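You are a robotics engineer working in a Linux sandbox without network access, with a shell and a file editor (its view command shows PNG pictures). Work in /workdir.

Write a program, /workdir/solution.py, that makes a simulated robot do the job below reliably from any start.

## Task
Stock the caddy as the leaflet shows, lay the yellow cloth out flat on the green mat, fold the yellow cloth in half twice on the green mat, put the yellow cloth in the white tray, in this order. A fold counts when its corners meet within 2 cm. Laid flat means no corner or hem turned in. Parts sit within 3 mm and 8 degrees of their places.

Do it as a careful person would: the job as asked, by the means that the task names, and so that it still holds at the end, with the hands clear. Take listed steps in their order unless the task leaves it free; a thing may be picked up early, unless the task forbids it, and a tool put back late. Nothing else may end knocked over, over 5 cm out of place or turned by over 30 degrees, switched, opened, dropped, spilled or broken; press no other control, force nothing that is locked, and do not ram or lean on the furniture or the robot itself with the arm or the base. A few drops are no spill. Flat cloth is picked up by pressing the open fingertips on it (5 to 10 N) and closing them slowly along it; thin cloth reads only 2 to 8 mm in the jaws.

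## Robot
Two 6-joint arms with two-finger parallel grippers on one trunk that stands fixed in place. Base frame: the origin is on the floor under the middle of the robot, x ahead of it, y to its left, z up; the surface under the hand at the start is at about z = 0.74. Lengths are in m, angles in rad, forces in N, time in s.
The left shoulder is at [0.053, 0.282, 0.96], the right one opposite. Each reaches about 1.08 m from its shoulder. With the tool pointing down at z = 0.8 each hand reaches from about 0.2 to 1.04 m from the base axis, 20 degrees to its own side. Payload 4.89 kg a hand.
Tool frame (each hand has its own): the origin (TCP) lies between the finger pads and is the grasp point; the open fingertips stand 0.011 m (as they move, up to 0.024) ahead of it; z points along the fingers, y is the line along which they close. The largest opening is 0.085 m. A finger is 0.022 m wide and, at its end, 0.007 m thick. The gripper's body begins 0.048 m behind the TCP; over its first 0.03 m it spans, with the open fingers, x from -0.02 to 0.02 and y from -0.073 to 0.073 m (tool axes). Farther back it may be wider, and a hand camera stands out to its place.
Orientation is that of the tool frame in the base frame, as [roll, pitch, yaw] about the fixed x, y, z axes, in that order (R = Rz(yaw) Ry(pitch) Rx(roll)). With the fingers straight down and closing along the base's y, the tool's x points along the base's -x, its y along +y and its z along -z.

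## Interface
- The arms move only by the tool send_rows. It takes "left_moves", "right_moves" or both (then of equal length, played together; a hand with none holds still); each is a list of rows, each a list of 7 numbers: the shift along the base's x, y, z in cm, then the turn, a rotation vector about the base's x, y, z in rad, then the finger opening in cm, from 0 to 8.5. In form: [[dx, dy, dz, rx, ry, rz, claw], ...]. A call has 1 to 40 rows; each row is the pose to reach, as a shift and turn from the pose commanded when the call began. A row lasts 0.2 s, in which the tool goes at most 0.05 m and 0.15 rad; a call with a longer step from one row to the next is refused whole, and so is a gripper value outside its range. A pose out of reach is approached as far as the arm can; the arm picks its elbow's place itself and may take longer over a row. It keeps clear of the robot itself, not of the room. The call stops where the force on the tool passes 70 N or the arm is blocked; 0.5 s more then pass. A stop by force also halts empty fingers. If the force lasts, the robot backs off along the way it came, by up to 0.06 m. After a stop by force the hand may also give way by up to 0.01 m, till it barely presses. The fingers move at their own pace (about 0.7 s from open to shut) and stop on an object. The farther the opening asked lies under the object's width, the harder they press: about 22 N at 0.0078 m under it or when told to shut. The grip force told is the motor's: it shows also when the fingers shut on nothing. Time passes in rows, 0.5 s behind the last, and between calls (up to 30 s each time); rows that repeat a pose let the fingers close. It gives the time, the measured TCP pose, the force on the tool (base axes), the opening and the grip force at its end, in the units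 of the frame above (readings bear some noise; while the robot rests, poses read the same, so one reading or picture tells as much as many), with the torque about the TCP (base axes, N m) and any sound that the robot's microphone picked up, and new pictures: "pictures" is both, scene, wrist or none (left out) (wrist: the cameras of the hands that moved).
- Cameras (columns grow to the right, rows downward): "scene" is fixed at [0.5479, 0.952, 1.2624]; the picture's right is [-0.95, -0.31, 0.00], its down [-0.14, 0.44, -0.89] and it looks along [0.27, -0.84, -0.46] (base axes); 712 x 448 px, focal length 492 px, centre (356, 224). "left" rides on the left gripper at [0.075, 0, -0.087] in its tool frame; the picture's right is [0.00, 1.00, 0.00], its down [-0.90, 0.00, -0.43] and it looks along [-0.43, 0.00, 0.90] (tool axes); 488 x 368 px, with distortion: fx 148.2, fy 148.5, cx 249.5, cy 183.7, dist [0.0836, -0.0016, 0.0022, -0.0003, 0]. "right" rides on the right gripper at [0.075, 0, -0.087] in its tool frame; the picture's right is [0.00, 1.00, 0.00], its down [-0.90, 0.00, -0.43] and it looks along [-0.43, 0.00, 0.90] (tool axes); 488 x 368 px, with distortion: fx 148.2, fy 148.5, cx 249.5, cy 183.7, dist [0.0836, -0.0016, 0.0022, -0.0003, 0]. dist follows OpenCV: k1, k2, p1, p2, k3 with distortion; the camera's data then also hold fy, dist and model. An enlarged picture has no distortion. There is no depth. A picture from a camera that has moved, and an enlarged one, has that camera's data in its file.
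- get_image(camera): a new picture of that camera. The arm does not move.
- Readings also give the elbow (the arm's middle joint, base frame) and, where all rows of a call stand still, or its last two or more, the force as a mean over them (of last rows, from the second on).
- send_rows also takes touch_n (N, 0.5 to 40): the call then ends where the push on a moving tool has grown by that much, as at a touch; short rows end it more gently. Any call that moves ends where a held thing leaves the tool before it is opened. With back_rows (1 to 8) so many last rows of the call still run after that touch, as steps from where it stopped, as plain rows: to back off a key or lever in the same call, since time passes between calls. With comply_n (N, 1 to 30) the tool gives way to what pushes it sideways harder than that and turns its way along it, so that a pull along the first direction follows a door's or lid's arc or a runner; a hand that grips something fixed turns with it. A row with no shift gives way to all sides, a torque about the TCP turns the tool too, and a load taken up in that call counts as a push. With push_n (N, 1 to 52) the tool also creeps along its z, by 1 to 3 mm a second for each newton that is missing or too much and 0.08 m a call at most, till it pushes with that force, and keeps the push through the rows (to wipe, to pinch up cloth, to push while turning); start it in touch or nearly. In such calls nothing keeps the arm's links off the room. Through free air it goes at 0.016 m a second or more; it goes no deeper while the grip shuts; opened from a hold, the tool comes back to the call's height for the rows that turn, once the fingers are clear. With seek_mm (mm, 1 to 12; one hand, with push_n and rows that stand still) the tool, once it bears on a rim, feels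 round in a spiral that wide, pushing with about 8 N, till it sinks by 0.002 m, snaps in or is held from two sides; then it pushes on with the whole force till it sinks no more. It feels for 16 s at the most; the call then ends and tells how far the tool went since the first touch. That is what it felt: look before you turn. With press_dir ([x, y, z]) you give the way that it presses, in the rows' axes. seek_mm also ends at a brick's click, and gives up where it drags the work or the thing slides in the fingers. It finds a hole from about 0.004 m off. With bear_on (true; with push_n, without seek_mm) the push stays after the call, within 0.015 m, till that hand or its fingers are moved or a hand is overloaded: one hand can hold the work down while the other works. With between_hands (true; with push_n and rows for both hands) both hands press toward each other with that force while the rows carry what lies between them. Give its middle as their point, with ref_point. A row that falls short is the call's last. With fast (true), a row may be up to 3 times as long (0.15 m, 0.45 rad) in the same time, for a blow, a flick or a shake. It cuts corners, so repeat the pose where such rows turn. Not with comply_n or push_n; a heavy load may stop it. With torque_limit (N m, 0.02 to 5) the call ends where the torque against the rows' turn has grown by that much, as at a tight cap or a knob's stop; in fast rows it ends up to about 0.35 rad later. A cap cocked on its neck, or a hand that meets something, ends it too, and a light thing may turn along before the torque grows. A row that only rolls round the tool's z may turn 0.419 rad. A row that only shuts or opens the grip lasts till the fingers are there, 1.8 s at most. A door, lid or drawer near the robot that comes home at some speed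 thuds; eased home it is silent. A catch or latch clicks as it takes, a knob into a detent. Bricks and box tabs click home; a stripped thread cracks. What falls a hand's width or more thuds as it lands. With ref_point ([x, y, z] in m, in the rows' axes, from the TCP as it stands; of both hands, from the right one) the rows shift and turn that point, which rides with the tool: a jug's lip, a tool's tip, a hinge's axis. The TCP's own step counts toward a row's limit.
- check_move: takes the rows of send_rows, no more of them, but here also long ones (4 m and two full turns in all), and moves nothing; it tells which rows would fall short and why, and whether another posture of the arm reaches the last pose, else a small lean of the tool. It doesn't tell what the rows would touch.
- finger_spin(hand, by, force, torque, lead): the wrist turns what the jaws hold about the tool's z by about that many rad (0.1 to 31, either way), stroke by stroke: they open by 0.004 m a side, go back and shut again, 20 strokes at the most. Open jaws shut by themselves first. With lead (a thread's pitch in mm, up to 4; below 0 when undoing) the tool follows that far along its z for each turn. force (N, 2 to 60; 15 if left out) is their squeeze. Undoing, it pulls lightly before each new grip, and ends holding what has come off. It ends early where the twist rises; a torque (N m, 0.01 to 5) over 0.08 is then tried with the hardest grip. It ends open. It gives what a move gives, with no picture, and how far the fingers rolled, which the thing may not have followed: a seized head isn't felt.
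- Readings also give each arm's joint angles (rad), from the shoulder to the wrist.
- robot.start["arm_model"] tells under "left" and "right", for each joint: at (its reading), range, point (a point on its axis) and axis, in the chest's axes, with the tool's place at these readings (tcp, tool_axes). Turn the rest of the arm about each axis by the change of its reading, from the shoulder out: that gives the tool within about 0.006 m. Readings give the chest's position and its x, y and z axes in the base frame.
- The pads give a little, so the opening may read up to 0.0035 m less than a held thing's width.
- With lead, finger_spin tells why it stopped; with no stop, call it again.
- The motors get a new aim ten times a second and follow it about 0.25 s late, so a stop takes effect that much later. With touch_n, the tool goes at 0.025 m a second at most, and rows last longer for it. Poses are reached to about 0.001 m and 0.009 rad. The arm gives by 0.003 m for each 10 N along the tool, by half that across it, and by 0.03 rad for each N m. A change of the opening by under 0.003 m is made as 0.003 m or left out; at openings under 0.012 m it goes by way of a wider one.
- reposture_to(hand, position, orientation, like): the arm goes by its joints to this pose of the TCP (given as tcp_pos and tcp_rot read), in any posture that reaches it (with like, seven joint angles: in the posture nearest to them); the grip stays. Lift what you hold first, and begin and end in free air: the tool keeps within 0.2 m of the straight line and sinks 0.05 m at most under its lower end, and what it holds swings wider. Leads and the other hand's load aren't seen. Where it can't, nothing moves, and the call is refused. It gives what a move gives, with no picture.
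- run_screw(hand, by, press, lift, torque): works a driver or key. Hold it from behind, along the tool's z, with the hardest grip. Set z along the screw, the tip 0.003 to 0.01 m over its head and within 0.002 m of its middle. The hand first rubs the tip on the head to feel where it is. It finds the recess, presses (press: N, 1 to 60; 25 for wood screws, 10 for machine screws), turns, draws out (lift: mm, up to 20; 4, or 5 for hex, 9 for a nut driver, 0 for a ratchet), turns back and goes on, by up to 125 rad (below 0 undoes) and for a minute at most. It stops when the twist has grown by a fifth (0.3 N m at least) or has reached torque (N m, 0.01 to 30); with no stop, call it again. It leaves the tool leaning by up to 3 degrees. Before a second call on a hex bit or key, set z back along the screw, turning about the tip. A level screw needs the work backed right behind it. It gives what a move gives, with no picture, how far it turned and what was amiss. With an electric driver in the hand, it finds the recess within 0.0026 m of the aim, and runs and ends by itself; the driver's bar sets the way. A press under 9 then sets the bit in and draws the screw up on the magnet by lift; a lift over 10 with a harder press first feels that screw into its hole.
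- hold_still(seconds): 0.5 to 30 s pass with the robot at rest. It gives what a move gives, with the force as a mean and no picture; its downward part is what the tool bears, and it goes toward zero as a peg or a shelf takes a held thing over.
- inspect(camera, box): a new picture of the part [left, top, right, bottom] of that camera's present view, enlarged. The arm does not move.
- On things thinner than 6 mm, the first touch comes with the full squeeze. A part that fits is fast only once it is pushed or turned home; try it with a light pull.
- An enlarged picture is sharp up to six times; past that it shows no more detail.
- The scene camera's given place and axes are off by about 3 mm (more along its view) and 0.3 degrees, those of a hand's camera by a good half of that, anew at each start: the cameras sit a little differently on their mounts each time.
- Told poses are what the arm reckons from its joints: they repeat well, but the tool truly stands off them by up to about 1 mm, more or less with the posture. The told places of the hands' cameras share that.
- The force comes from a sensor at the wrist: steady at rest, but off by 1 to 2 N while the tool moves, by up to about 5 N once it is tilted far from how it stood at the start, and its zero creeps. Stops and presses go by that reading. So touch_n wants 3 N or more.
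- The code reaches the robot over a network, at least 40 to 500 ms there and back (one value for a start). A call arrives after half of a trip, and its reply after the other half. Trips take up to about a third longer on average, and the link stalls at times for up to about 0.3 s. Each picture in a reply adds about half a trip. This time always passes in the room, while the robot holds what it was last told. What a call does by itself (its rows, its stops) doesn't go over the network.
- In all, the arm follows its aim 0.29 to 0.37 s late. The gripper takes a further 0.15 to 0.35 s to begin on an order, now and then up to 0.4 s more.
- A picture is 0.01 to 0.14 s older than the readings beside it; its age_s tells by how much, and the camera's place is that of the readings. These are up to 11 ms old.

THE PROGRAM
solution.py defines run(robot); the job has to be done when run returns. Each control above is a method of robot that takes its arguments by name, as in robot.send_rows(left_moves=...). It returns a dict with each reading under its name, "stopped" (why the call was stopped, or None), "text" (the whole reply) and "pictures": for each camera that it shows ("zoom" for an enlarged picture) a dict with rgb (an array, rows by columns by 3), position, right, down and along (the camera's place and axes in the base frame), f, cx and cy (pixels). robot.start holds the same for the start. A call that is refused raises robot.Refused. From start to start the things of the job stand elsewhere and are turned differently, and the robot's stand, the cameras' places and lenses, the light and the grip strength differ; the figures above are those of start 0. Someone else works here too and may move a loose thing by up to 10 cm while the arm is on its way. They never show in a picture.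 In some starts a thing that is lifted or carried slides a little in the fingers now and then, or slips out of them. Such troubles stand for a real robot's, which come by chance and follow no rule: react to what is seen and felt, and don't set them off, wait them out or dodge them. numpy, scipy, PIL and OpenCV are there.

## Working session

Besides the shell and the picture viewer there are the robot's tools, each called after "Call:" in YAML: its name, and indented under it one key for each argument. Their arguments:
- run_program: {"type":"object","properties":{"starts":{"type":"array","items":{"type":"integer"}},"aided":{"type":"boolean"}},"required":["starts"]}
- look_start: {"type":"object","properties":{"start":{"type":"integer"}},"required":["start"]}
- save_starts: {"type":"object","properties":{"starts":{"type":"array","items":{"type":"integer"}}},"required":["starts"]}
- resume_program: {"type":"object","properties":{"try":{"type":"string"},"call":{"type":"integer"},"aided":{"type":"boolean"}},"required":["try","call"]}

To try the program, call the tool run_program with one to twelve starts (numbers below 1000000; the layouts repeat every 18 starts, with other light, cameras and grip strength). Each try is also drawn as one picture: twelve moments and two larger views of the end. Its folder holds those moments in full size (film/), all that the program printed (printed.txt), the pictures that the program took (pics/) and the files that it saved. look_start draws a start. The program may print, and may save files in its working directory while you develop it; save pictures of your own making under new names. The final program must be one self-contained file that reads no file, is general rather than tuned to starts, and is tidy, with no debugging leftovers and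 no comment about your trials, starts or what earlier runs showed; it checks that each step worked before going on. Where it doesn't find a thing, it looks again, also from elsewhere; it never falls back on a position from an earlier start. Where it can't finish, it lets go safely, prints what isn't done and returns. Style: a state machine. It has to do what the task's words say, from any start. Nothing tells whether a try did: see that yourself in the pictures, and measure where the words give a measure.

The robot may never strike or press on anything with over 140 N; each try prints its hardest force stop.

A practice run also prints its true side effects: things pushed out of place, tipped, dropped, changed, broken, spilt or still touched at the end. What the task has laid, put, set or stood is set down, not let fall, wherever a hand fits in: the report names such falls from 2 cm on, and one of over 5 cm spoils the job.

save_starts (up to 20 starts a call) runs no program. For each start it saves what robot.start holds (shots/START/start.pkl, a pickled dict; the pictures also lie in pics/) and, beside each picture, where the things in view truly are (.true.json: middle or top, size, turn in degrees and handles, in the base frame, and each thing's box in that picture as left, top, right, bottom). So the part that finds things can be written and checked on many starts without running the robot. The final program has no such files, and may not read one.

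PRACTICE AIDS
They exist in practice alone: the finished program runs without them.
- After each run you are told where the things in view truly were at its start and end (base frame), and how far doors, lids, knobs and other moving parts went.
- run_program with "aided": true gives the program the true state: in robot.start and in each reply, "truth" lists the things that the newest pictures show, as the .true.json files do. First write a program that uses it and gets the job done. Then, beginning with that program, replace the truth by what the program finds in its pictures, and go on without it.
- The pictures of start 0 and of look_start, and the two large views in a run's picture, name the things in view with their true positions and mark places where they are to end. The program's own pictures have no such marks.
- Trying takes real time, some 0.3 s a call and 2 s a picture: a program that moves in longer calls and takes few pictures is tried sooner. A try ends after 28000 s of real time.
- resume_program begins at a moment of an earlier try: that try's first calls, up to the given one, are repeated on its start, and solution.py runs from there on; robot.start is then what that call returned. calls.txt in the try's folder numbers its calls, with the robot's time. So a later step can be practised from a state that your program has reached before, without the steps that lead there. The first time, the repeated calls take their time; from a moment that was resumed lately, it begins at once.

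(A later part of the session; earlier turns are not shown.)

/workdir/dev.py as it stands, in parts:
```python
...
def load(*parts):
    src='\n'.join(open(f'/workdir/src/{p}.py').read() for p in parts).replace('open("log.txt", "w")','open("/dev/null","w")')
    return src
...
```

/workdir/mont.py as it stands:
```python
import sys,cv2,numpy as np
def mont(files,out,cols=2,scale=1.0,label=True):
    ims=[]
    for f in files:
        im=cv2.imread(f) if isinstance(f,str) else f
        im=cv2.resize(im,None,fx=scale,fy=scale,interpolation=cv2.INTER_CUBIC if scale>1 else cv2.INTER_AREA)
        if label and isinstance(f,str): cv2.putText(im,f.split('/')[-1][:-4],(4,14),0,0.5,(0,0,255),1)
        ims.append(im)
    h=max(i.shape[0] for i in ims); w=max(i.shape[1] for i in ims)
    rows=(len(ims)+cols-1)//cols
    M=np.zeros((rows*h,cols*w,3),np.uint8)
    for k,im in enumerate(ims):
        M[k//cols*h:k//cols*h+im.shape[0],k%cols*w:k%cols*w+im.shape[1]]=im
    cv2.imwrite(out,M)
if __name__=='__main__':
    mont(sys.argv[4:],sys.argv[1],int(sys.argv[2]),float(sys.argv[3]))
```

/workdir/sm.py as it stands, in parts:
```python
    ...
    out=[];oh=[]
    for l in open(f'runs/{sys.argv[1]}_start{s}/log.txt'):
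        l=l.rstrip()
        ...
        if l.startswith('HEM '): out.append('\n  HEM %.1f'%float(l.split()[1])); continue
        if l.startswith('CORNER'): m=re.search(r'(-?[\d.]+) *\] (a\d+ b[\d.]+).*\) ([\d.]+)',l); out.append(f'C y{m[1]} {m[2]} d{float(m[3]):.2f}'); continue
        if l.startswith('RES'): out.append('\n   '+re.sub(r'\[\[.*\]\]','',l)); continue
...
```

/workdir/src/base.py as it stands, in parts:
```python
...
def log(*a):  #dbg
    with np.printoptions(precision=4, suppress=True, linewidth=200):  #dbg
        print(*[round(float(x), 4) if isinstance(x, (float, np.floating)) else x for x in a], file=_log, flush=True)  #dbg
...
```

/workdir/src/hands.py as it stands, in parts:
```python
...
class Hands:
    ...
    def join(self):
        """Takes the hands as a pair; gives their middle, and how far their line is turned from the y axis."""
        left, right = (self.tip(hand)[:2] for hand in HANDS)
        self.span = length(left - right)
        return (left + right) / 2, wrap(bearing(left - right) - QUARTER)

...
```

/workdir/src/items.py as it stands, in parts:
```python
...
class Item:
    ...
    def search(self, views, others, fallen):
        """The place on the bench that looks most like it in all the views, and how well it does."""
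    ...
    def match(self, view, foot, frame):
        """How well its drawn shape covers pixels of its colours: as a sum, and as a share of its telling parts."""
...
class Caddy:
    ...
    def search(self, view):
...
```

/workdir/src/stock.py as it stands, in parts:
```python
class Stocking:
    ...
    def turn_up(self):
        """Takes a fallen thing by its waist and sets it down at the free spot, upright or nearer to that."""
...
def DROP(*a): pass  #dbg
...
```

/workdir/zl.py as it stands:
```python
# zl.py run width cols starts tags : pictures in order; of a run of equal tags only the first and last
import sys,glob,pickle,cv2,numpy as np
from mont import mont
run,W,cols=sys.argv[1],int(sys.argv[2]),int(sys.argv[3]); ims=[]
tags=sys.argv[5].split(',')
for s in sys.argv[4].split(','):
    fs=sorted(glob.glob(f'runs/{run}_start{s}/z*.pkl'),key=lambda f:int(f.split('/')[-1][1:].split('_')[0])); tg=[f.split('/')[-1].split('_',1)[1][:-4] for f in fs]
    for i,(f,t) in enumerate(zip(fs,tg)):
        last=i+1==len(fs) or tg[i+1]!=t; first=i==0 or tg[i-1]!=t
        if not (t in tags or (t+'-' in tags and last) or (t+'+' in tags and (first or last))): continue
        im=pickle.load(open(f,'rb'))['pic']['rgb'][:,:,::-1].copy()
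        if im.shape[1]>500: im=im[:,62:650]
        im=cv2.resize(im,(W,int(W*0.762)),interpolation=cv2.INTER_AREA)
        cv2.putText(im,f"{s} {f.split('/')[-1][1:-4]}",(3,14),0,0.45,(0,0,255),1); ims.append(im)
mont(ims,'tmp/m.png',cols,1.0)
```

Call:
run_program:
  starts: [0,3,7,10,13,16]
  aided: true

```text
start 0: the program ran to its end; ended at 634 s after 391 calls; force stops 0; side effects: none; picture: runs/036_start0/film.png
truly, at the start (base frame, m): air blower middle [0.714, 0.305, 0.802], turned -87.0 degrees; acetone dropper middle [0.736, 0.206, 0.785], turned 82.0 degrees; alcohol dropper middle [0.827, 0.185, 0.785], turned 103.0 degrees; swab tube middle [0.786, 0.275, 0.787], turned 131.0 degrees; inspection loupe middle [0.674, 0.237, 0.763], turned -80.0 degrees; lens tissue pack middle [0.709, 0.521, 0.771], turned 114.0 degrees; finger cot tub middle [0.777, 0.381, 0.765], turned -3.0 degrees; lens brush middle [0.696, 0.436, 0.786], turned -100.0 degrees; yellow cloth middle [0.731, -0.386, 0.759], its own corners [[0.697, -0.3, 0.741], [0.743, -0.351, 0.741], [0.735, -0.356, 0.778], [0.627, -0.472, 0.741]], 29% lying open; green mat top [0.82, -0.02, 0.742], turned -90.0 degrees; white tray top [0.999, -0.338, 0.744], turned -70.0 degrees; white tray middle [0.999, -0.338, 0.752], turned -70.0 degrees; cleaning caddy middle [0.89, 0.34, 0.754], turned -90.0 degrees
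truly, at the end (base frame, m): air blower middle [0.714, 0.305, 0.802], turned -87.0 degrees; acetone dropper middle [0.736, 0.206, 0.785], turned 82.0 degrees; alcohol dropper middle [0.827, 0.185, 0.785], turned 103.0 degrees; swab tube middle [0.786, 0.275, 0.787], turned 131.0 degrees; inspection loupe middle [0.674, 0.237, 0.763], turned -80.0 degrees; lens tissue pack middle [0.709, 0.521, 0.771], turned 114.0 degrees; finger cot tub middle [0.691, 0.415, 0.755], turned 112.0 degrees; lens brush middle [0.634, 0.437, 0.75], turned -70.0 degrees; yellow cloth middle [0.731, -0.386, 0.759], its own corners [[0.697, -0.3, 0.741], [0.743, -0.351, 0.741], [0.735, -0.356, 0.778], [0.627, -0.472, 0.741]], 29% lying open; green mat top [0.82, -0.02, 0.742], turned -90.0 degrees; white tray top [0.999, -0.338, 0.744], turned -70.0 degrees; cleaning caddy middle [0.89, 0.34, 0.754], turned -90.0 degrees; leaflet middle [1.128, 0.355, 0.873], turned -88.0 degrees; white tray middle [0.999, -0.338, 0.752], turned -70.0 degrees
truly, parts that move: brown mailer right inner wall turns from 90 (shut) to 0 (open) degrees: -0 at the start, -0 to -0 on the way, -0 at the end; brown mailer right wall top turns from 90 (shut) to 0 (open) degrees: -0 at the start, -0 to -0 on the way, -0 at the end; brown mailer right outer wall turns from 90 (shut) to 0 (open) degrees: -0 at the start, -0 to -0 on the way, -0 at the end
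time 633.6 8 []

start 3: the program ran to its end; ended at 376 s after 180 calls; force stops 0; side effects: cs cots is still touched; picture: runs/036_start3/film.png
truly, at the start (base frame, m): air blower middle [0.745, 0.204, 0.802], turned 85.0 degrees; acetone dropper middle [0.623, 0.156, 0.785], turned 19.0 degrees; alcohol dropper middle [0.877, 0.483, 0.785], turned -155.0 degrees; swab tube middle [0.637, 0.403, 0.787], turned 43.0 degrees; inspection loupe middle [0.798, 0.128, 0.764], turned 34.0 degrees; lens tissue pack middle [0.653, 0.484, 0.771], turned -76.0 degrees; finger cot tub middle [0.77, 0.273, 0.765], turned 15.0 degrees; lens brush middle [0.636, 0.274, 0.786], turned -95.0 degrees; yellow cloth middle [0.739, -0.445, 0.758], its own corners [[0.695, -0.36, 0.744], [0.763, -0.383, 0.742], [0.787, -0.411, 0.759], [0.634, -0.516, 0.741]], 30% lying open; green mat top [0.82, -0.07, 0.742], turned -90.0 degrees; white tray top [1.005, -0.379, 0.744], turned -88.0 degrees
truly, at the end (base frame, m): air blower middle [0.745, 0.204, 0.802], turned 85.0 degrees; acetone dropper middle [0.761, 0.275, 0.756], turned 153.0 degrees; alcohol dropper middle [0.877, 0.483, 0.785], turned -155.0 degrees; swab tube middle [0.637, 0.403, 0.787], turned 43.0 degrees; inspection loupe middle [0.798, 0.128, 0.764], turned 34.0 degrees; lens tissue pack middle [0.653, 0.484, 0.771], turned -76.0 degrees; finger cot tub middle [0.718, 0.3, 0.755], turned 63.0 degrees; lens brush middle [0.636, 0.274, 0.786], turned -95.0 degrees; yellow cloth middle [0.739, -0.445, 0.758], its own corners [[0.695, -0.36, 0.744], [0.763, -0.383, 0.742], [0.787, -0.411, 0.759], [0.634, -0.516, 0.741]], 30% lying open; green mat top [0.82, -0.07, 0.742], turned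 -90.0 degrees; white tray top [1.005, -0.379, 0.744], turned -88.0 degrees; cleaning caddy middle [0.89, 0.29, 0.754], turned -90.0 degrees; leaflet middle [1.163, 0.256, 0.873], turned -88.0 degrees; filter case middle [0.755, 0.715, 0.748], turned -96.0 degrees
truly, parts that move: brown mailer right inner wall turns from 90 (shut) to 0 (open) degrees: -0 at the start, -0 to -0 on the way, -0 at the end; brown mailer right wall top turns from 90 (shut) to 0 (open) degrees: -0 at the start, -0 to -0 on the way, -0 at the end
time 375.7 9 []

start 7: the program ran to its end; ended at 627 s after 337 calls; force stops 0; side effects: none; picture: runs/036_start7/film.png
truly, at the start (base frame, m): air blower middle [0.815, 0.31, 0.802], turned -40.0 degrees; acetone dropper middle [0.798, 0.562, 0.785], turned 101.0 degrees; alcohol dropper middle [0.81, 0.221, 0.785], turned -75.0 degrees; swab tube middle [0.708, 0.237, 0.787], turned 93.0 degrees; inspection loupe middle [0.735, 0.331, 0.763], turned 83.0 degrees; lens tissue pack middle [0.808, 0.402, 0.771], turned 130.0 degrees; finger cot tub middle [0.704, 0.493, 0.765], turned 166.0 degrees; lens brush middle [0.803, 0.462, 0.786], turned -96.0 degrees; yellow cloth middle [0.773, -0.378, 0.759], its own corners [[0.745, -0.283, 0.741], [0.819, -0.326, 0.743], [0.809, -0.346, 0.771], [0.672, -0.433, 0.741]], 25% lying open; green mat top [0.87, -0.02, 0.742], turned -90.0 degrees; white tray top [1.007, -0.346, 0.744], turned -83.0 degrees; cleaning caddy middle [0.94, 0.34, 0.754], turned -90.0 degrees
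truly, at the end (base frame, m): air blower middle [0.745, 0.246, 0.767], turned -45.0 degrees; acetone dropper middle [0.971, 0.355, 0.793], turned 153.0 degrees; alcohol dropper middle [0.81, 0.221, 0.785], turned -75.0 degrees; swab tube middle [0.704, 0.235, 0.787], turned 89.0 degrees; inspection loupe middle [0.906, 0.432, 0.771], turned 153.0 degrees; lens tissue pack middle [0.766, 0.37, 0.75], turned 136.0 degrees; finger cot tub middle [0.704, 0.493, 0.765], turned 166.0 degrees; lens brush middle [0.905, 0.241, 0.794], turned 28.0 degrees; yellow cloth middle [0.773, -0.378, 0.759], its own corners [[0.745, -0.283, 0.741], [0.819, -0.326, 0.743], [0.809, -0.346, 0.771], [0.672, -0.433, 0.741]], 25% lying open; green mat top [0.87, -0.02, 0.742], turned -90.0 degrees; white tray top [1.007, -0.346, 0.744], turned -83.0 degrees; cleaning caddy middle [0.94, 0.34, 0.754], turned -90.0 degrees; leaflet middle [1.18, 0.224, 0.873], turned -88.0 degrees
truly, parts that move: brown mailer right inner wall turns from 90 (shut) to 0 (open) degrees: -0 at the start, -0 to -0 on the way, -0 at the end; brown mailer right lid wing turns from 90 (shut) to 0 (open) degrees: 0 at the start, 0 to 0 on the way, 0 at the end; brown mailer tuck flap turns from 90 (shut) to 0 (open) degrees: -0 at the start, -0 to -0 on the way, -0 at the end; brown mailer right wall top turns from 90 (shut) to 0 (open) degrees: -0 at the start, -0 to -0 on the way, -0 at the end; brown mailer right outer wall turns from 90 (shut) to 0 (open) degrees: -0 at the start, -0 to -0 on the way, -0 at the end
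time 626.6 4 ['acetone dropper', 'inspection loupe', 'lens brush']

start 10: the program ran to its end; ended at 514 s after 282 calls; force stops 0; side effects: none; picture: runs/036_start10/film.png
truly, at the start (base frame, m): air blower middle [0.734, 0.259, 0.802], turned 102.0 degrees; acetone dropper middle [0.725, 0.153, 0.785], turned 93.0 degrees; alcohol dropper middle [0.834, 0.199, 0.785], turned -170.0 degrees; swab tube middle [0.687, 0.407, 0.787], turned 177.0 degrees; inspection loupe middle [0.82, 0.273, 0.763], turned -50.0 degrees; lens tissue pack middle [0.787, 0.384, 0.771], turned 70.0 degrees; finger cot tub middle [0.778, 0.156, 0.765], turned -6.0 degrees; lens brush middle [0.678, 0.325, 0.786], turned -95.0 degrees; yellow cloth middle [0.754, -0.436, 0.761], its own corners [[0.717, -0.351, 0.748], [0.794, -0.381, 0.741], [0.807, -0.393, 0.754], [0.671, -0.487, 0.741]], 24% lying open; green mat top [0.87, -0.07, 0.742], turned -90.0 degrees; white tray top [0.981, -0.402, 0.744], turned -92.0 degrees; white tray middle [0.981, -0.402, 0.752], turned -92.0 degrees
truly, at the end (base frame, m): air blower middle [0.734, 0.259, 0.802], turned 102.0 degrees; acetone dropper middle [0.725, 0.153, 0.785], turned 93.0 degrees; alcohol dropper middle [0.831, 0.202, 0.785], turned -158.0 degrees; swab tube middle [0.855, 0.162, 0.753], turned 170.0 degrees; inspection loupe middle [0.82, 0.273, 0.763], turned -50.0 degrees; lens tissue pack middle [0.787, 0.384, 0.771], turned 70.0 degrees; finger cot tub middle [0.778, 0.156, 0.765], turned -6.0 degrees; lens brush middle [0.678, 0.325, 0.786], turned -95.0 degrees; yellow cloth middle [0.754, -0.436, 0.761], its own corners [[0.717, -0.351, 0.748], [0.794, -0.381, 0.741], [0.807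, -0.393, 0.754], [0.671, -0.487, 0.741]], 24% lying open; green mat top [0.87, -0.07, 0.742], turned -90.0 degrees; white tray top [0.981, -0.402, 0.744], turned -92.0 degrees; cleaning caddy middle [0.94, 0.29, 0.754], turned -90.0 degrees; leaflet middle [1.193, 0.171, 0.873], turned -85.0 degrees; white tray middle [0.981, -0.402, 0.752], turned -92.0 degrees
truly, parts that move: brown mailer right inner wall turns from 90 (shut) to 0 (open) degrees: -0 at the start, -0 to -0 on the way, -0 at the end; brown mailer right wall top turns from 90 (shut) to 0 (open) degrees: -0 at the start, -0 to -0 on the way, -0 at the end
time 513.5 9 []

start 13: the program ran to its end; ended at 633 s after 316 calls; force stops 0; side effects: none; picture: runs/036_start13/film.png
truly, at the start (base frame, m): air blower middle [0.806, 0.394, 0.802], turned -130.0 degrees; acetone dropper middle [0.722, 0.611, 0.785], turned -41.0 degrees; alcohol dropper middle [0.688, 0.271, 0.785], turned -43.0 degrees; swab tube middle [0.787, 0.563, 0.787], turned -155.0 degrees; inspection loupe middle [0.791, 0.263, 0.763], turned -55.0 degrees; lens tissue pack middle [0.879, 0.571, 0.771], turned 177.0 degrees; finger cot tub middle [0.716, 0.395, 0.765], turned -154.0 degrees; lens brush middle [0.817, 0.481, 0.786], turned -117.0 degrees; yellow cloth middle [0.781, -0.27, 0.76], its own corners [[0.754, -0.182, 0.741], [0.827, -0.222, 0.742], [0.833, -0.233, 0.752], [0.67, -0.313, 0.741]], 24% lying open; green mat top [0.87, 0.03, 0.742], turned -90.0 degrees; white tray top [1.002, -0.316, 0.744], turned -107.0 degrees
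truly, at the end (base frame, m): air blower middle [0.723, 0.37, 0.767], turned -97.0 degrees; acetone dropper middle [0.722, 0.611, 0.785], turned -41.0 degrees; alcohol dropper middle [0.688, 0.271, 0.785], turned -43.0 degrees; swab tube middle [0.972, 0.294, 0.795], turned 28.0 degrees; inspection loupe middle [0.792, 0.264, 0.763], turned -54.0 degrees; lens tissue pack middle [0.879, 0.571, 0.771], turned 177.0 degrees; finger cot tub middle [0.759, 0.032, 0.757], turned -162.0 degrees; lens brush middle [0.817, 0.481, 0.786], turned -117.0 degrees; yellow cloth middle [0.781, -0.27, 0.76], its own corners [[0.754, -0.182, 0.741], [0.827, -0.222, 0.742], [0.833, -0.233, 0.752], [0.67, -0.313, 0.741]], 24% lying open; green mat top [0.87, 0.03, 0.742], turned -90.0 degrees; white tray top [1.002, -0.316, 0.744], turned -107.0 degrees; cleaning caddy middle [0.94, 0.39, 0.754], turned -90.0 degrees; leaflet middle [1.208, 0.31, 0.873], turned -94.0 degrees
truly, parts that move: brown mailer right inner wall turns from 90 (shut) to 0 (open) degrees: -0 at the start, -0 to -0 on the way, -0 at the end; brown mailer right wall top turns from 90 (shut) to 0 (open) degrees: -0 at the start, -0 to -0 on the way, -0 at the end; brown mailer right outer wall turns from 90 (shut) to 0 (open) degrees: -0 at the start, -0 to -0 on the way, -0 at the end
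time 632.0 8 ['swab tube']

start 16: the program ran to its end; ended at 627 s after 322 calls; force stops 0; side effects: none; picture: runs/036_start16/film.png
truly, at the start (base frame, m): air blower middle [0.794, 0.257, 0.802], turned -64.0 degrees; acetone dropper middle [0.699, 0.428, 0.785], turned -167.0 degrees; alcohol dropper middle [0.662, 0.134, 0.785], turned -87.0 degrees; swab tube middle [0.783, 0.162, 0.787], turned 123.0 degrees; inspection loupe middle [0.707, 0.202, 0.763], turned -107.0 degrees; lens tissue pack middle [0.778, 0.399, 0.771], turned -89.0 degrees; finger cot tub middle [0.715, 0.139, 0.765], turned -90.0 degrees; lens brush middle [0.727, 0.345, 0.786], turned -80.0 degrees; yellow cloth middle [0.775, -0.428, 0.759], its own corners [[0.732, -0.338, 0.746], [0.802, -0.37, 0.741], [0.82, -0.393, 0.755], [0.683, -0.495, 0.744]], 27% lying open; green mat top [0.87, -0.07, 0.742], turned -90.0 degrees; white tray top [0.998, -0.416, 0.744], turned -94.0 degrees
truly, at the end (base frame, m): air blower middle [0.808, 0.326, 0.767], turned -82.0 degrees; acetone dropper middle [0.699, 0.428, 0.785], turned -167.0 degrees; alcohol dropper middle [0.662, 0.134, 0.785], turned -87.0 degrees; swab tube middle [0.783, 0.162, 0.787], turned 123.0 degrees; inspection loupe middle [0.707, 0.202, 0.763], turned -107.0 degrees; lens tissue pack middle [0.907, 0.308, 0.779], turned 90.0 degrees; finger cot tub middle [0.715, 0.139, 0.765], turned -90.0 degrees; lens brush middle [0.905, 0.19, 0.794], turned 153.0 degrees; yellow cloth middle [0.775, -0.428, 0.759], its own corners [[0.732, -0.338, 0.746], [0.802, -0.37, 0.741], [0.82, -0.393, 0.755], [0.683, -0.495, 0.744]], 27% lying open; green mat top [0.87, -0.07, 0.742], turned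 -90.0 degrees; white tray top [0.998, -0.416, 0.744], turned -94.0 degrees; cleaning caddy middle [0.94, 0.29, 0.754], turned -90.0 degrees; leaflet middle [1.171, 0.239, 0.873], turned -83.0 degrees
truly, parts that move: brown mailer right inner wall turns from 90 (shut) to 0 (open) degrees: -0 at the start, -0 to -0 on the way, -0 at the end; brown mailer right wall top turns from 90 (shut) to 0 (open) degrees: -0 at the start, -0 to -0 on the way, -0 at the end
time 626.3 6 ['lens brush', 'lens tissue pack']
```

```bash
cd /workdir; cat > rs.py <<'E'
# rs.py run starts : recovery summary
import sys,re
for s in sys.argv[2].split(','):
    out=[]
    for l in open(f'runs/{sys.argv[1]}_start{s}/log.txt'):
        l=l.rstrip(); w=l.split()
        if l.startswith('DROPPED'): out.append('\n DROP '+w[2])
        elif l.startswith('EXAM'):
            m=re.match(r"EXAM (\D+) ([\d.]+) \[(.*?)\] ([\d.]+) ([-\d.]+) (.*)",l); t=eval(m[6]); c=[float(x) for x in m[3].split()]
            out.append(f"\n   EX {m[1].split()[-1][:5]} s{float(m[2]):.2f} ({c[0]:.2f},{c[1]:.2f},{c[2]:.3f}) t{float(m[4]):.0f} b{float(m[5]):.0f}"+(f" T({t['centre'][0]:.2f},{t['centre'][1]:.2f},{t['centre'][2]:.3f}) t{t.get('tilt',0)}" if t else ' T-'))
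        elif l.startswith('FAIL') and 'dropped' not in l: out.append('F:'+l[5:60])
        elif l.startswith('TURN'): out.append('TURN '+' '.join(re.sub(r'[\[\]]',' ',l).split()[-6:]))
        elif l.startswith('NUDGE'): out.append('NUDGE')
        elif l.startswith('SETDOWN'): out.append('SET '+w[1])
        elif l.startswith('DOWN'): out.append('DOWN '+w[1])
        elif l.startswith('TOP'): out.append('top %.2f'%float(re.search(r' ([\d.]+) ',l)[1]))
        elif l.startswith('GRIP'): out.append('g'+w[1])
    print('==',s,' '.join(out))
E
python3 rs.py 036 0,3,7
```

```text
== 0 
   EX tube s0.92 (0.79,0.28,0.776) t0 b-85 T(0.79,0.28,0.787) t0 top 0.82 g0.0316 
 DROP cot 
   EX tub s0.81 (0.69,0.41,0.753) t88 b18 T(0.70,0.41,0.755) t89 
   EX tube s0.92 (0.79,0.27,0.777) t0 b-85 T(0.79,0.28,0.787) t0 top 0.97 NUDGE 
   EX tub s0.81 (0.69,0.41,0.753) t89 b18 T(0.70,0.41,0.755) t89 top 0.97 NUDGE 
   EX tub s0.94 (0.69,0.41,0.753) t89 b19 T(0.70,0.41,0.755) t89 top 0.97 NUDGE 
   EX tub s0.95 (0.69,0.41,0.753) t89 b19 T(0.70,0.41,0.755) t89 top 0.97 NUDGE 
   EX tub s0.95 (0.69,0.41,0.753) t90 b19 T(0.70,0.41,0.755) t89 top 0.97 NUDGE 
   EX tub s0.95 (0.69,0.41,0.753) t89 b19 T(0.70,0.41,0.755) t89 top 0.97 NUDGE 
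   EX tub s0.95 (0.69,0.41,0.753) t90 b19 T(0.69,0.41,0.755) t89 top 0.97 NUDGE 
   EX tub s0.95 (0.69,0.41,0.753) t89 b19 T(0.69,0.41,0.755) t89 top 0.97 NUDGE 
   EX tub s0.95 (0.69,0.41,0.753) t90 b19 T(0.69,0.41,0.755) t89 top 0.97 TURN -0.0019 0.3392 -0.3 1.5708 1.9 -0.3068 F:turn_up something is in the way at the finger cot tub 
   EX tub s0.95 (0.69,0.41,0.753) t90 b19 T(0.69,0.41,0.755) t89 
   EX tube s0.92 (0.79,0.27,0.776) t0 b-69 T(0.79,0.28,0.787) t0 top 0.97 NUDGE 
   EX tub s0.95 (0.69,0.41,0.753) t89 b19 T(0.69,0.41,0.755) t89 top 0.97 F:turn_up the finger cot tub won't stand 
   EX tub s0.95 (0.69,0.41,0.753) t89 b19 T(0.69,0.41,0.755) t89 
   EX brush s0.95 (0.64,0.44,0.748) t93 b-158 T(0.63,0.44,0.750) t91 
   EX tube s0.92 (0.79,0.28,0.776) t0 b-88 T(0.79,0.28,0.787) t0 top 0.97 F:turn_up the finger cot tub won't stand 
   EX tub s0.96 (0.69,0.41,0.753) t90 b19 T(0.69,0.41,0.755) t89 
   EX brush s0.95 (0.64,0.44,0.748) t93 b-159 T(0.63,0.44,0.750) t91 
   EX tube s0.92 (0.79,0.28,0.776) t0 b-65 T(0.79,0.28,0.787) t0 top 0.97 F:turn_up the finger cot tub won't stand 
   EX tub s0.95 (0.69,0.41,0.753) t90 b19 T(0.69,0.41,0.755) t89 
   EX brush s0.95 (0.64,0.44,0.749) t93 b-158 T(0.63,0.44,0.750) t91 
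   EX tube s0.92 (0.79,0.27,0.776) t0 b-60 T(0.79,0.28,0.787) t0 top 0.97 F:turn_up the finger cot tub won't stand 
   EX tub s0.95 (0.69,0.41,0.753) t90 b19 T(0.69,0.41,0.755) t89 
   EX tube s0.92 (0.79,0.28,0.776) t0 b-87 T(0.79,0.28,0.787) t0 top 0.97 F:turn_up the finger cot tub won't stand 
   EX tub s0.96 (0.69,0.41,0.753) t90 b19 T(0.69,0.41,0.755) t89 
   EX tube s0.92 (0.79,0.28,0.776) t0 b-75 T(0.79,0.28,0.787) t0 top 0.97 F:turn_up the finger cot tub won't stand 
   EX tub s0.96 (0.69,0.41,0.753) t89 b19 T(0.69,0.41,0.755) t89 
   EX tube s0.92 (0.79,0.28,0.776) t0 b-97 T(0.79,0.28,0.787) t0
== 3 top 0.92 g0.0316 
 DROP dropper 
   EX dropp s0.85 (0.76,0.28,0.755) t92 b-116 T(0.76,0.28,0.756) t90 top 0.86 TURN -0.0013 -2.0233 0.15 1.5708 1.9 0.1779 F:turn_up something is in the way at the acetone dropper 
   EX dropp s0.85 (0.76,0.28,0.755) t92 b-116 T(0.76,0.28,0.756) t90 top 0.86 TURN -0.0012 -2.0234 0.15 1.5708 1.9 0.1927 F:turn_up something is in the way at the acetone dropper 
   EX dropp s0.85 (0.76,0.28,0.755) t92 b-116 T(0.76,0.28,0.756) t90 top 0.87 TURN -0.0009 -2.0213 0.15 1.5708 1.9 0.1853 F:turn_up something is in the way at the acetone dropper 
   EX dropp s0.85 (0.76,0.28,0.755) t92 b-116 T(0.76,0.28,0.756) t90 top 0.86 TURN -0.0012 -2.0229 0.15 1.5708 1.9 0.182 F:turn_up something is in the way at the acetone dropper 
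   EX dropp s0.85 (0.76,0.28,0.755) t92 b-116 T(0.76,0.28,0.756) t90 top 0.86 TURN -0.0015 -2.0215 0.15 1.5708 1.9 0.1895 F:turn_up something is in the way at the acetone dropper 
   EX dropp s0.85 (0.76,0.28,0.755) t92 b-116 T(0.76,0.28,0.756) t90 top 0.86 TURN -0.0009 -2.0253 0.15 1.5708 1.9 0.1908 F:turn_up something is in the way at the acetone dropper 
   EX dropp s0.85 (0.76,0.28,0.755) t92 b-116 T(0.76,0.28,0.756) t90 top 0.87 TURN -0.0008 -2.0227 0.15 1.5708 1.9 0.1898 F:turn_up something is in the way at the acetone dropper 
   EX dropp s0.85 (0.76,0.28,0.755) t92 b-116 T(0.76,0.28,0.756) t90 top 0.86 TURN -0.0016 -2.025 0.15 1.5708 1.9 0.1848 F:turn_up something is in the way at the acetone dropper
== 7 top 0.85 g0.0314 
 DROP dropper 
   EX dropp s0.85 (0.80,0.50,0.754) t91 b131 T(0.80,0.51,0.756) t90 top 0.87 TURN 0.0099 2.2843 -0.825 0 0 0.763 g0.0314 SET 0.7424 
   EX dropp s0.93 (0.77,-0.02,0.777) t1 b96 T(0.77,-0.02,0.787) t0 top 0.88 g0.0314 DOWN 0.7461 top 0.62 g0.0326 
 DROP loupe 
   EX loupe s0.87 (0.78,0.46,0.764) t177 b23 T(0.78,0.46,0.763) t180 top 0.95 TURN 0.011 -0.9 -0.825 1.5708 0 0.7347 g0.0397 SET 0.7428 
   EX loupe s0.92 (0.77,-0.03,0.759) t88 b1 T(0.77,-0.02,0.762) t90 top 0.88 TURN 0.012 0.0144 -0. 1.5708 1.9 -0.0365 g0.0397 SET 0.7389 
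   EX loupe s0.92 (0.76,-0.02,0.758) t92 b107 T(0.76,-0.02,0.762) t90 top 0.82 TURN 0.0114 1.9175 -0.9 0 0 0.7135 g0.0397 SET 0.7408 
   EX loupe s0.83 (0.77,-0.02,0.757) t3 b177 T(0.77,-0.02,0.765) t0 top 0.60 g0.0326 DOWN 0.7466 top 0.39 F:locate the lens brush isn't where it was 
   EX brush s0.96 (0.77,0.53,0.749) t92 b110 T(0.77,0.54,0.750) t91 top 0.96 TURN 0.0079 1.9276 -0.9 0 0 0.7065 g0.0198 SET 0.7434 
   EX brush s0.90 (0.78,-0.02,0.778) t0 b82 T(0.78,-0.02,0.788) t0 top 0.77 g0.0208 
 DROP brush 
   EX brush s0.81 (0.83,0.35,0.749) t92 b111 T(0.83,0.36,0.750) t91 top 0.89 NUDGE 
   EX brush s0.83 (0.83,0.35,0.749) t92 b111 T(0.83,0.36,0.750) t91 top 0.91 NUDGE 
   EX brush s0.97 (0.83,0.35,0.749) t92 b110 T(0.82,0.36,0.750) t91 
   EX brush s0.97 (0.83,0.35,0.749) t92 b110 T(0.82,0.36,0.750) t91 top 0.97 TURN 0.0061 1.9263 0.225 1.5708 1.9 0.2581 g0.0205 SET 0.7405 
   EX brush s0.97 (0.76,-0.02,0.751) t93 b109 T(0.76,-0.01,0.752) t91 top 0.95 TURN 0.0083 1.9035 -0.9 0 0 0.7217 g0.0198 SET 0.7437 
   EX brush s0.90 (0.78,-0.02,0.778) t0 b-60 T(0.78,-0.02,0.788) t0 top 0.78 g0.0208 DOWN 0.7457
```

```bash
cd /workdir && python3 rs.py 036 10,13,16 | awk '!seen[substr($0,1,40)]++' | cut -c1-260; grep -h NUDGE runs/036_start0/log.txt | head -4; grep -A5 -m1 NUDGE runs/036_start0/log.txt | cut -c1-170
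```

```text
== 10 top 0.91 g0.0247 
 DROP tube 
   EX tube s0.84 (0.86,0.17,0.751) t90 b-100 T(0.85,0.16,0.753) t89 top 0.87 NUDGE 
   EX tube s0.84 (0.86,0.17,0.751) t91 b-99 T(0.85,0.16,0.753) t89 top 0.87 NUDGE 
   EX tube s0.85 (0.86,0.17,0.751) t91 b-100 T(0.85,0.16,0.753) t89 top 0.88 NUDGE 
   EX tube s0.82 (0.86,0.17,0.751) t91 b-100 T(0.85,0.16,0.753) t89 top 0.87 NUDGE 
   EX tube s0.83 (0.86,0.17,0.751) t91 b-100 T(0.85,0.16,0.753) t89 top 0.87 NUDGE 
   EX tube s0.85 (0.86,0.17,0.751) t90 b-100 T(0.85,0.16,0.753) t89 top 0.87 F:turn_up the swab tube won't stand 
== 13 top 0.91 g0.026 
   EX tube s0.78 (0.84,0.39,0.752) t88 b118 T(0.84,0.40,0.753) t89 top 0.85 NUDGE 
   EX tube s0.95 (0.84,0.39,0.752) t89 b118 T(0.83,0.40,0.753) t89 
   EX loupe s0.82 (0.79,0.26,0.756) t2 b-117 T(0.79,0.26,0.763) t0 top 0.79 F:take the swab tube has moved 
   EX tube s0.95 (0.84,0.39,0.752) t88 b118 T(0.83,0.40,0.753) t89 top 0.93 NUDGE 
   EX tube s0.94 (0.84,0.40,0.752) t89 b118 T(0.83,0.40,0.753) t89 top 0.93 NUDGE 
   EX tube s0.94 (0.83,0.39,0.752) t89 b119 T(0.83,0.40,0.753) t89 top 0.91 TURN 0.012 2.0639 -0. 1.5708 1.9 -0.0239 g0.0249 SET 0.7429 
   EX tube s0.94 (0.76,0.03,0.753) t89 b109 T(0.76,0.04,0.755) t89 top 0.86 TURN 0.0089 1.8982 -0.825 0 0 0.7291 g0.0249 SET 0.7417 
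   EX tube s0.96 (0.77,0.03,0.779) t1 b175 T(0.77,0.03,0.789) t0 top 0.97 g0.0249 DOWN 0.7458 top 0.87 g0.0317 
 DROP cot 
   EX tub s0.90 (0.76,0.31,0.755) t90 b24 T(0.76,0.31,0.756) t89 top 0.98 NUDGE 
   EX tub s0.92 (0.78,0.32,0.754) t90 b23 T(0.78,0.32,0.755) t89 top 0.98 NUDGE 
   EX tub s0.95 (0.80,0.33,0.754) t90 b24 T(0.80,0.33,0.755) t89 top 0.98 TURN 0.0057 0.407 -0.225 1.5708 1.9 -0.2239 F:turn_up something is in the way at the finger cot tub 
   EX tub s0.96 (0.80,0.33,0.754) t90 b23 T(0.80,0.33,0.755) t89 top 0.98 TURN 0.0071 0.4076 -0.225 1.5708 1.9 -0.2193 F:turn_up something is in the way at the finger cot tub 
   EX tub s0.97 (0.80,0.33,0.754) t90 b23 T(0.80,0.33,0.755) t89 top 0.98 TURN 0.0086 0.4074 -0.075 1.5708 1.9 -0.0695 g0.0297 SET 0.7401 
   EX tub s0.96 (0.76,0.03,0.756) t90 b109 T(0.76,0.03,0.757) t89 top 0.96 F:turn_up the finger cot tub won't stand 
   EX tub s0.96 (0.76,0.03,0.755) t89 b109 T(0.76,0.03,0.757) t89 top 0.96 F:turn_up the finger cot tub won't stand 
   EX tub s0.96 (0.76,0.03,0.755) t90 b109 T(0.76,0.03,0.757) t89 top 0.96 F:turn_up the finger cot tub won't stand
== 16 top 0.89 g0.0204 
 DROP brush 
   EX brush s0.97 (0.85,0.34,0.748) t95 b116 T(0.84,0.35,0.750) t91 top 0.98 NUDGE 
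   EX brush s0.98 (0.85,0.34,0.749) t93 b116 T(0.84,0.35,0.750) t91 top 0.98 NUDGE 
   EX brush s0.97 (0.84,0.34,0.748) t95 b116 T(0.84,0.35,0.750) t91 top 0.98 NUDGE 
   EX brush s0.97 (0.84,0.34,0.749) t93 b116 T(0.84,0.35,0.750) t91 top 0.97 NUDGE 
   EX brush s0.96 (0.84,0.34,0.749) t93 b118 T(0.83,0.35,0.750) t91 top 0.98 TURN 0.0076 2.0562 -0.225 1.5708 1.9 -0.1714 g0.0207 SET 0.7409 
   EX brush s0.98 (0.76,-0.07,0.751) t93 b108 T(0.76,-0.07,0.752) t91 top 0.97 TURN 0.0082 1.8867 -0.9 0 0 0.7186 g0.0201 SET 0.7438 
   EX brush s0.93 (0.77,-0.07,0.778) t0 b-5 T(0.78,-0.07,0.788) t0 top 0.84 g0.0207 DOWN 0.7461 top 0.98 g0.0195 
 DROP tissue 
   EX pack s0.92 (0.83,0.31,0.748) t90 b-138 T(0.83,0.30,0.750) t90 top 0.93 NUDGE 
   EX pack s0.82 (0.79,0.39,0.748) t90 b-139 T(0.78,0.38,0.750) t90 top 0.94 TURN 0.012 -2.422 -0. 1.5708 1.9 -0.0057 g0.0687 SET 0.74 
   EX pack s0.96 (0.76,-0.07,0.750) t89 b108 T(0.76,-0.07,0.752) t90 top 0.79 TURN 0.012 1.8905 -0.825 0 0 0.7367 g0.0687 SET 0.7419 
   EX pack s0.96 (0.77,-0.07,0.765) t0 b-33 T(0.77,-0.07,0.773) t0 top 0.99 g0.0195 DOWN 0.746 top 0.95 g0.0456 
 DROP blower 
   EX blowe s0.96 (0.82,0.33,0.764) t80 b-176 T(0.81,0.33,0.767) t81 top 0.93 F:turn_up the air blower won't stand 
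   EX blowe s0.97 (0.82,0.33,0.764) t80 b-177 T(0.81,0.33,0.767) t81
NUDGE [ 0.0169 -0.023   0.023  -0.0154] [-0.9444 -0.3287  0.    ] [0.7021 0.4099 0.7931]
NUDGE [ 0.0171 -0.0235  0.0234 -0.0152] [-0.9442 -0.3295  0.    ] [0.7021 0.4097 0.7932]
NUDGE [ 0.0168 -0.0224  0.0233 -0.0152] [-0.3346  0.9424  0.    ] [0.6971 0.3997 0.7926]
NUDGE [ 0.0167 -0.0224  0.0231 -0.0154] [-0.9434 -0.3315  0.    ] [0.7019 0.41   0.7928]
NUDGE [ 0.0169 -0.023   0.023  -0.0154] [-0.9444 -0.3287  0.    ] [0.7021 0.4099 0.7931]
  #55 t=98.8 l:[0.7018, 0.4101, 0.9304] F[-0.2, 0.0, 0.0] w0.0 g17.2
  #56 t=100.1 l:[0.7029, 0.4095, 0.8134] F[0.4, -0.7, -0.1] w0.0 g16.5
  #57 t=101.2 l:[0.7027, 0.4096, 0.8126] F[0.6, 0.6, 0.6] w0.0 g16.4 stopped in row 2 (left hand): the force on the tool changed by as much as was asked; the commanded po
  #58 t=103.4 l:[0.6669, 0.3974, 0.8127] F[0.2, 0.0, 0.2] w0.0 g16.7
STATE examine finger cot tub 103.4
```

```bash
cd /workdir && for s in 3 13; do grep -B4 -m2 "in the way" runs/036_start$s/log.txt | cut -c1-120; done; for s in 10 13 16 7; do echo == $s; grep -A3 NUDGE runs/036_start$s/log.txt | grep -E "NUDGE|stopped" | cut -c1-110 | head -10; done; python3 zl.py 036 300 4 0,3,10,13,16,7 top | head -0; python3 - <<'E'
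import glob,pickle,cv2,re
from mont import mont
ims=[]
for s,k in ((0,0),(3,0),(10,0),(13,0),(16,0),(7,0)):
    L=open(f'runs/036_start{s}/log.txt').read()
    m=list(re.finditer(r'#(\d+) zoom left top\nTOP[^\n]*\nSTATE turn_up[^\n]*\n(STATE nudge|TURN [^\n]* -0\.00)',L))[k]
    ims.append(pickle.load(open(f'runs/036_start{s}/z{int(m[1]):03d}_top.pkl','rb'))['pic']['rgb'][:,:,::-1].copy())
mont(ims,'tmp/m.png',3,0.75)
E
```

```text
TURN acetone dropper -0.0013 [-2.0233  0.15  ] 1.5708 1.9 0.1779
  #37 t=78.6 l:[0.7661, 0.2844, 0.9302] F[0.1, -1.3, 0.0] w0.048 g0.2
  #38 t=80.0 l:[0.7658, 0.2841, 0.8064] F[-0.6, -1.0, 0.1] w0.048 g0.0
  #39 t=81.9 l:[0.7664, 0.2843, 0.7908] F[0.1, -0.8, 1.1] w0.048 g0.1 stopped in row 1 (left hand): the force on the too
FAIL turn_up something is in the way at the acetone dropper
--
TURN acetone dropper -0.0012 [-2.0234  0.15  ] 1.5708 1.9 0.1927
  #56 t=120.0 l:[0.7663, 0.2842, 0.9298] F[0.3, -0.7, 0.2] w0.048 g0.0
  #57 t=121.4 l:[0.7655, 0.2843, 0.807] F[0.1, -1.0, 0.5] w0.048 g0.0
  #58 t=123.2 l:[0.7656, 0.2842, 0.7911] F[-0.2, -0.7, 0.6] w0.048 g1.2 stopped in row 1 (left hand): the force on the t
FAIL turn_up something is in the way at the acetone dropper
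TURN finger cot tub 0.0057 [ 0.407 -0.225] 1.5708 1.9 -0.2239
  #217 t=452.5 l:[0.8027, 0.3297, 0.9296] F[0.7, -0.3, 0.8] w0.0455 g0.1
  #218 t=454.0 l:[0.8032, 0.3292, 0.8051] F[0.6, -0.3, 0.7] w0.0455 g0.0
  #219 t=455.8 l:[0.8038, 0.3294, 0.7939] F[0.4, -0.5, 0.7] w0.046 g0.0 stopped in row 1 (left hand): the force on the t
FAIL turn_up something is in the way at the finger cot tub
--
TURN finger cot tub 0.0071 [ 0.4076 -0.225 ] 1.5708 1.9 -0.2193
  #236 t=488.3 l:[0.8026, 0.329, 0.9305] F[0.1, -0.2, -0.1] w0.0464 g0.1
  #237 t=489.9 l:[0.8027, 0.3299, 0.8046] F[0.4, -0.7, 0.6] w0.0464 g0.1
  #238 t=491.7 l:[0.8038, 0.3293, 0.7916] F[0.0, -0.4, 0.1] w0.0464 g0.1 stopped in row 1 (left hand): the force on the 
FAIL turn_up something is in the way at the finger cot tub
== 10
NUDGE [-0.2038 -0.0468 -0.2038  0.0237] [-0.1641 -0.9864  0.    ] [0.8569 0.1792 0.7879]
  #39 t=76.0 l:[0.857, 0.179, 0.7953] F[0.3, -0.5, 2.1] w0.0 g17.2 stopped in row 7 (left hand): the force on 
NUDGE [-0.2038 -0.047  -0.2038  0.0232] [-0.1632 -0.9866  0.    ] [0.8567 0.1793 0.7876]
  #53 t=102.6 l:[0.8571, 0.179, 0.7952] F[-0.4, -0.1, 1.8] w0.0 g15.4 stopped in row 6 (left hand): the force 
NUDGE [-0.2038 -0.0468 -0.2038  0.0234] [-0.9865  0.1636  0.    ] [0.8634 0.1701 0.7879]
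  #67 t=127.0 l:[0.8632, 0.1701, 0.7888] F[-0.4, -0.1, 1.5] w0.0 g17.0 stopped in row 9 (left hand): the force
NUDGE [-0.2038 -0.0461 -0.2038  0.0228] [-0.1701 -0.9854  0.    ] [0.8569 0.1794 0.7871]
  #81 t=150.5 l:[0.8571, 0.1799, 0.7951] F[0.0, -0.2, 1.3] w0.0 g16.8 stopped in row 6 (left hand): the force 
NUDGE [-0.2038 -0.0458 -0.2038  0.0236] [-0.1704 -0.9854  0.    ] [0.8572 0.1793 0.7879]
  #95 t=175.9 l:[0.8572, 0.1797, 0.7953] F[-0.6, 0.1, 1.3] w0.0 g17.0 stopped in row 6 (left hand): the force 
== 13
NUDGE [-0.0341 -0.2003 -0.2003 -0.0629] [-0.886  -0.4637  0.    ] [0.849  0.3981 0.7911]
  #39 t=85.3 l:[0.8497, 0.3981, 0.7889] F[-0.3, -0.8, 1.5] w0.0 g18.2 stopped in row 10 (left hand): the force
NUDGE [-0.0072 -0.2034 -0.2034  0.0316] [-0.4691  0.8831  0.    ] [0.8439 0.3862 0.7906]
  #85 t=183.0 l:[0.8443, 0.3866, 0.7885] F[-0.3, -0.6, -0.4] w0.0 g20.8 stopped in row 10 (left hand): the for
NUDGE [-0.0068 -0.2038 -0.2038  0.0296] [-0.8829 -0.4696  0.    ] [0.8461 0.3992 0.79  ]
  #99 t=214.7 l:[0.8469, 0.3992, 0.7885] F[-1.4, -0.5, 0.9] w0.0 g20.9 stopped in row 10 (left hand): the forc
NUDGE [-0.0405 -0.0493 -0.0307 -0.0346] [0.9188 0.3947 0.    ] [0.7526 0.3081 0.7942]
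  #191 t=408.7 l:[0.7524, 0.3084, 0.7936] F[-0.8, -0.3, 0.3] w0.0 g17.8 stopped in row 9 (left hand): the forc
NUDGE [-0.03   -0.0481 -0.0684  0.0179] [0.9199 0.3921 0.    ] [0.7726 0.3162 0.7933]
  #205 t=432.8 l:[0.7727, 0.3166, 0.7935] F[0.3, -0.1, 0.9] w0.0 g17.9 stopped in row 9 (left hand): the force
== 16
NUDGE [ 0.036  -0.2077 -0.2077 -0.0469] [-0.897  -0.4421  0.    ] [0.8559 0.3482 0.7846]
  #39 t=78.0 l:[0.8561, 0.3481, 0.7842] F[-0.5, 0.3, 1.3] w0.0 g18.9 stopped in row 9 (left hand): the force o
NUDGE [ 0.036  -0.2077 -0.2077 -0.0477] [-0.8978 -0.4404  0.    ] [0.854  0.3469 0.7844]
  #53 t=106.8 l:[0.8544, 0.3472, 0.7842] F[0.1, 0.5, 0.9] w0.0 g17.7 stopped in row 10 (left hand): the force 
NUDGE [ 0.036  -0.2077 -0.2077  0.0064] [-0.4395  0.8982  0.    ] [0.8443 0.3334 0.7846]
  #67 t=131.9 l:[0.8441, 0.3334, 0.7846] F[-0.2, 0.3, 0.9] w0.0 g13.8 stopped in row 10 (left hand): the force
NUDGE [ 0.036  -0.2077 -0.2077  0.0081] [-0.8984 -0.4391  0.    ] [0.8481 0.3434 0.7844]
  #81 t=159.2 l:[0.8482, 0.3435, 0.7841] F[-0.2, 0.4, 1.2] w0.0 g16.9 stopped in row 9 (left hand): the force 
NUDGE [-0.1669  0.036  -0.1669 -0.0191] [-0.6637  0.748   0.    ] [0.8384 0.3005 0.7819]
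  #173 t=337.4 l:[0.8389, 0.3008, 0.7837] F[0.2, 0.3, 1.1] w0.0 g12.4 stopped in row 9 (left hand): the force 
== 7
NUDGE [-0.0186 -0.2077 -0.137  -0.0306] [-0.3469  0.9379  0.    ] [0.8329 0.3425 0.7846]
  #229 t=442.5 l:[0.8333, 0.3425, 0.7992] F[-0.1, -0.1, 1.4] w0.0 g27.4 stopped in row 4 (left hand): the forc
NUDGE [-0.0187 -0.2077 -0.1371 -0.0308] [-0.9382 -0.3461  0.    ] [0.8377 0.3527 0.784 ]
  #243 t=466.2 l:[0.8378, 0.3529, 0.7842] F[-0.1, 0.0, 0.4] w0.0 g24.9 stopped in row 9 (left hand): the force
```

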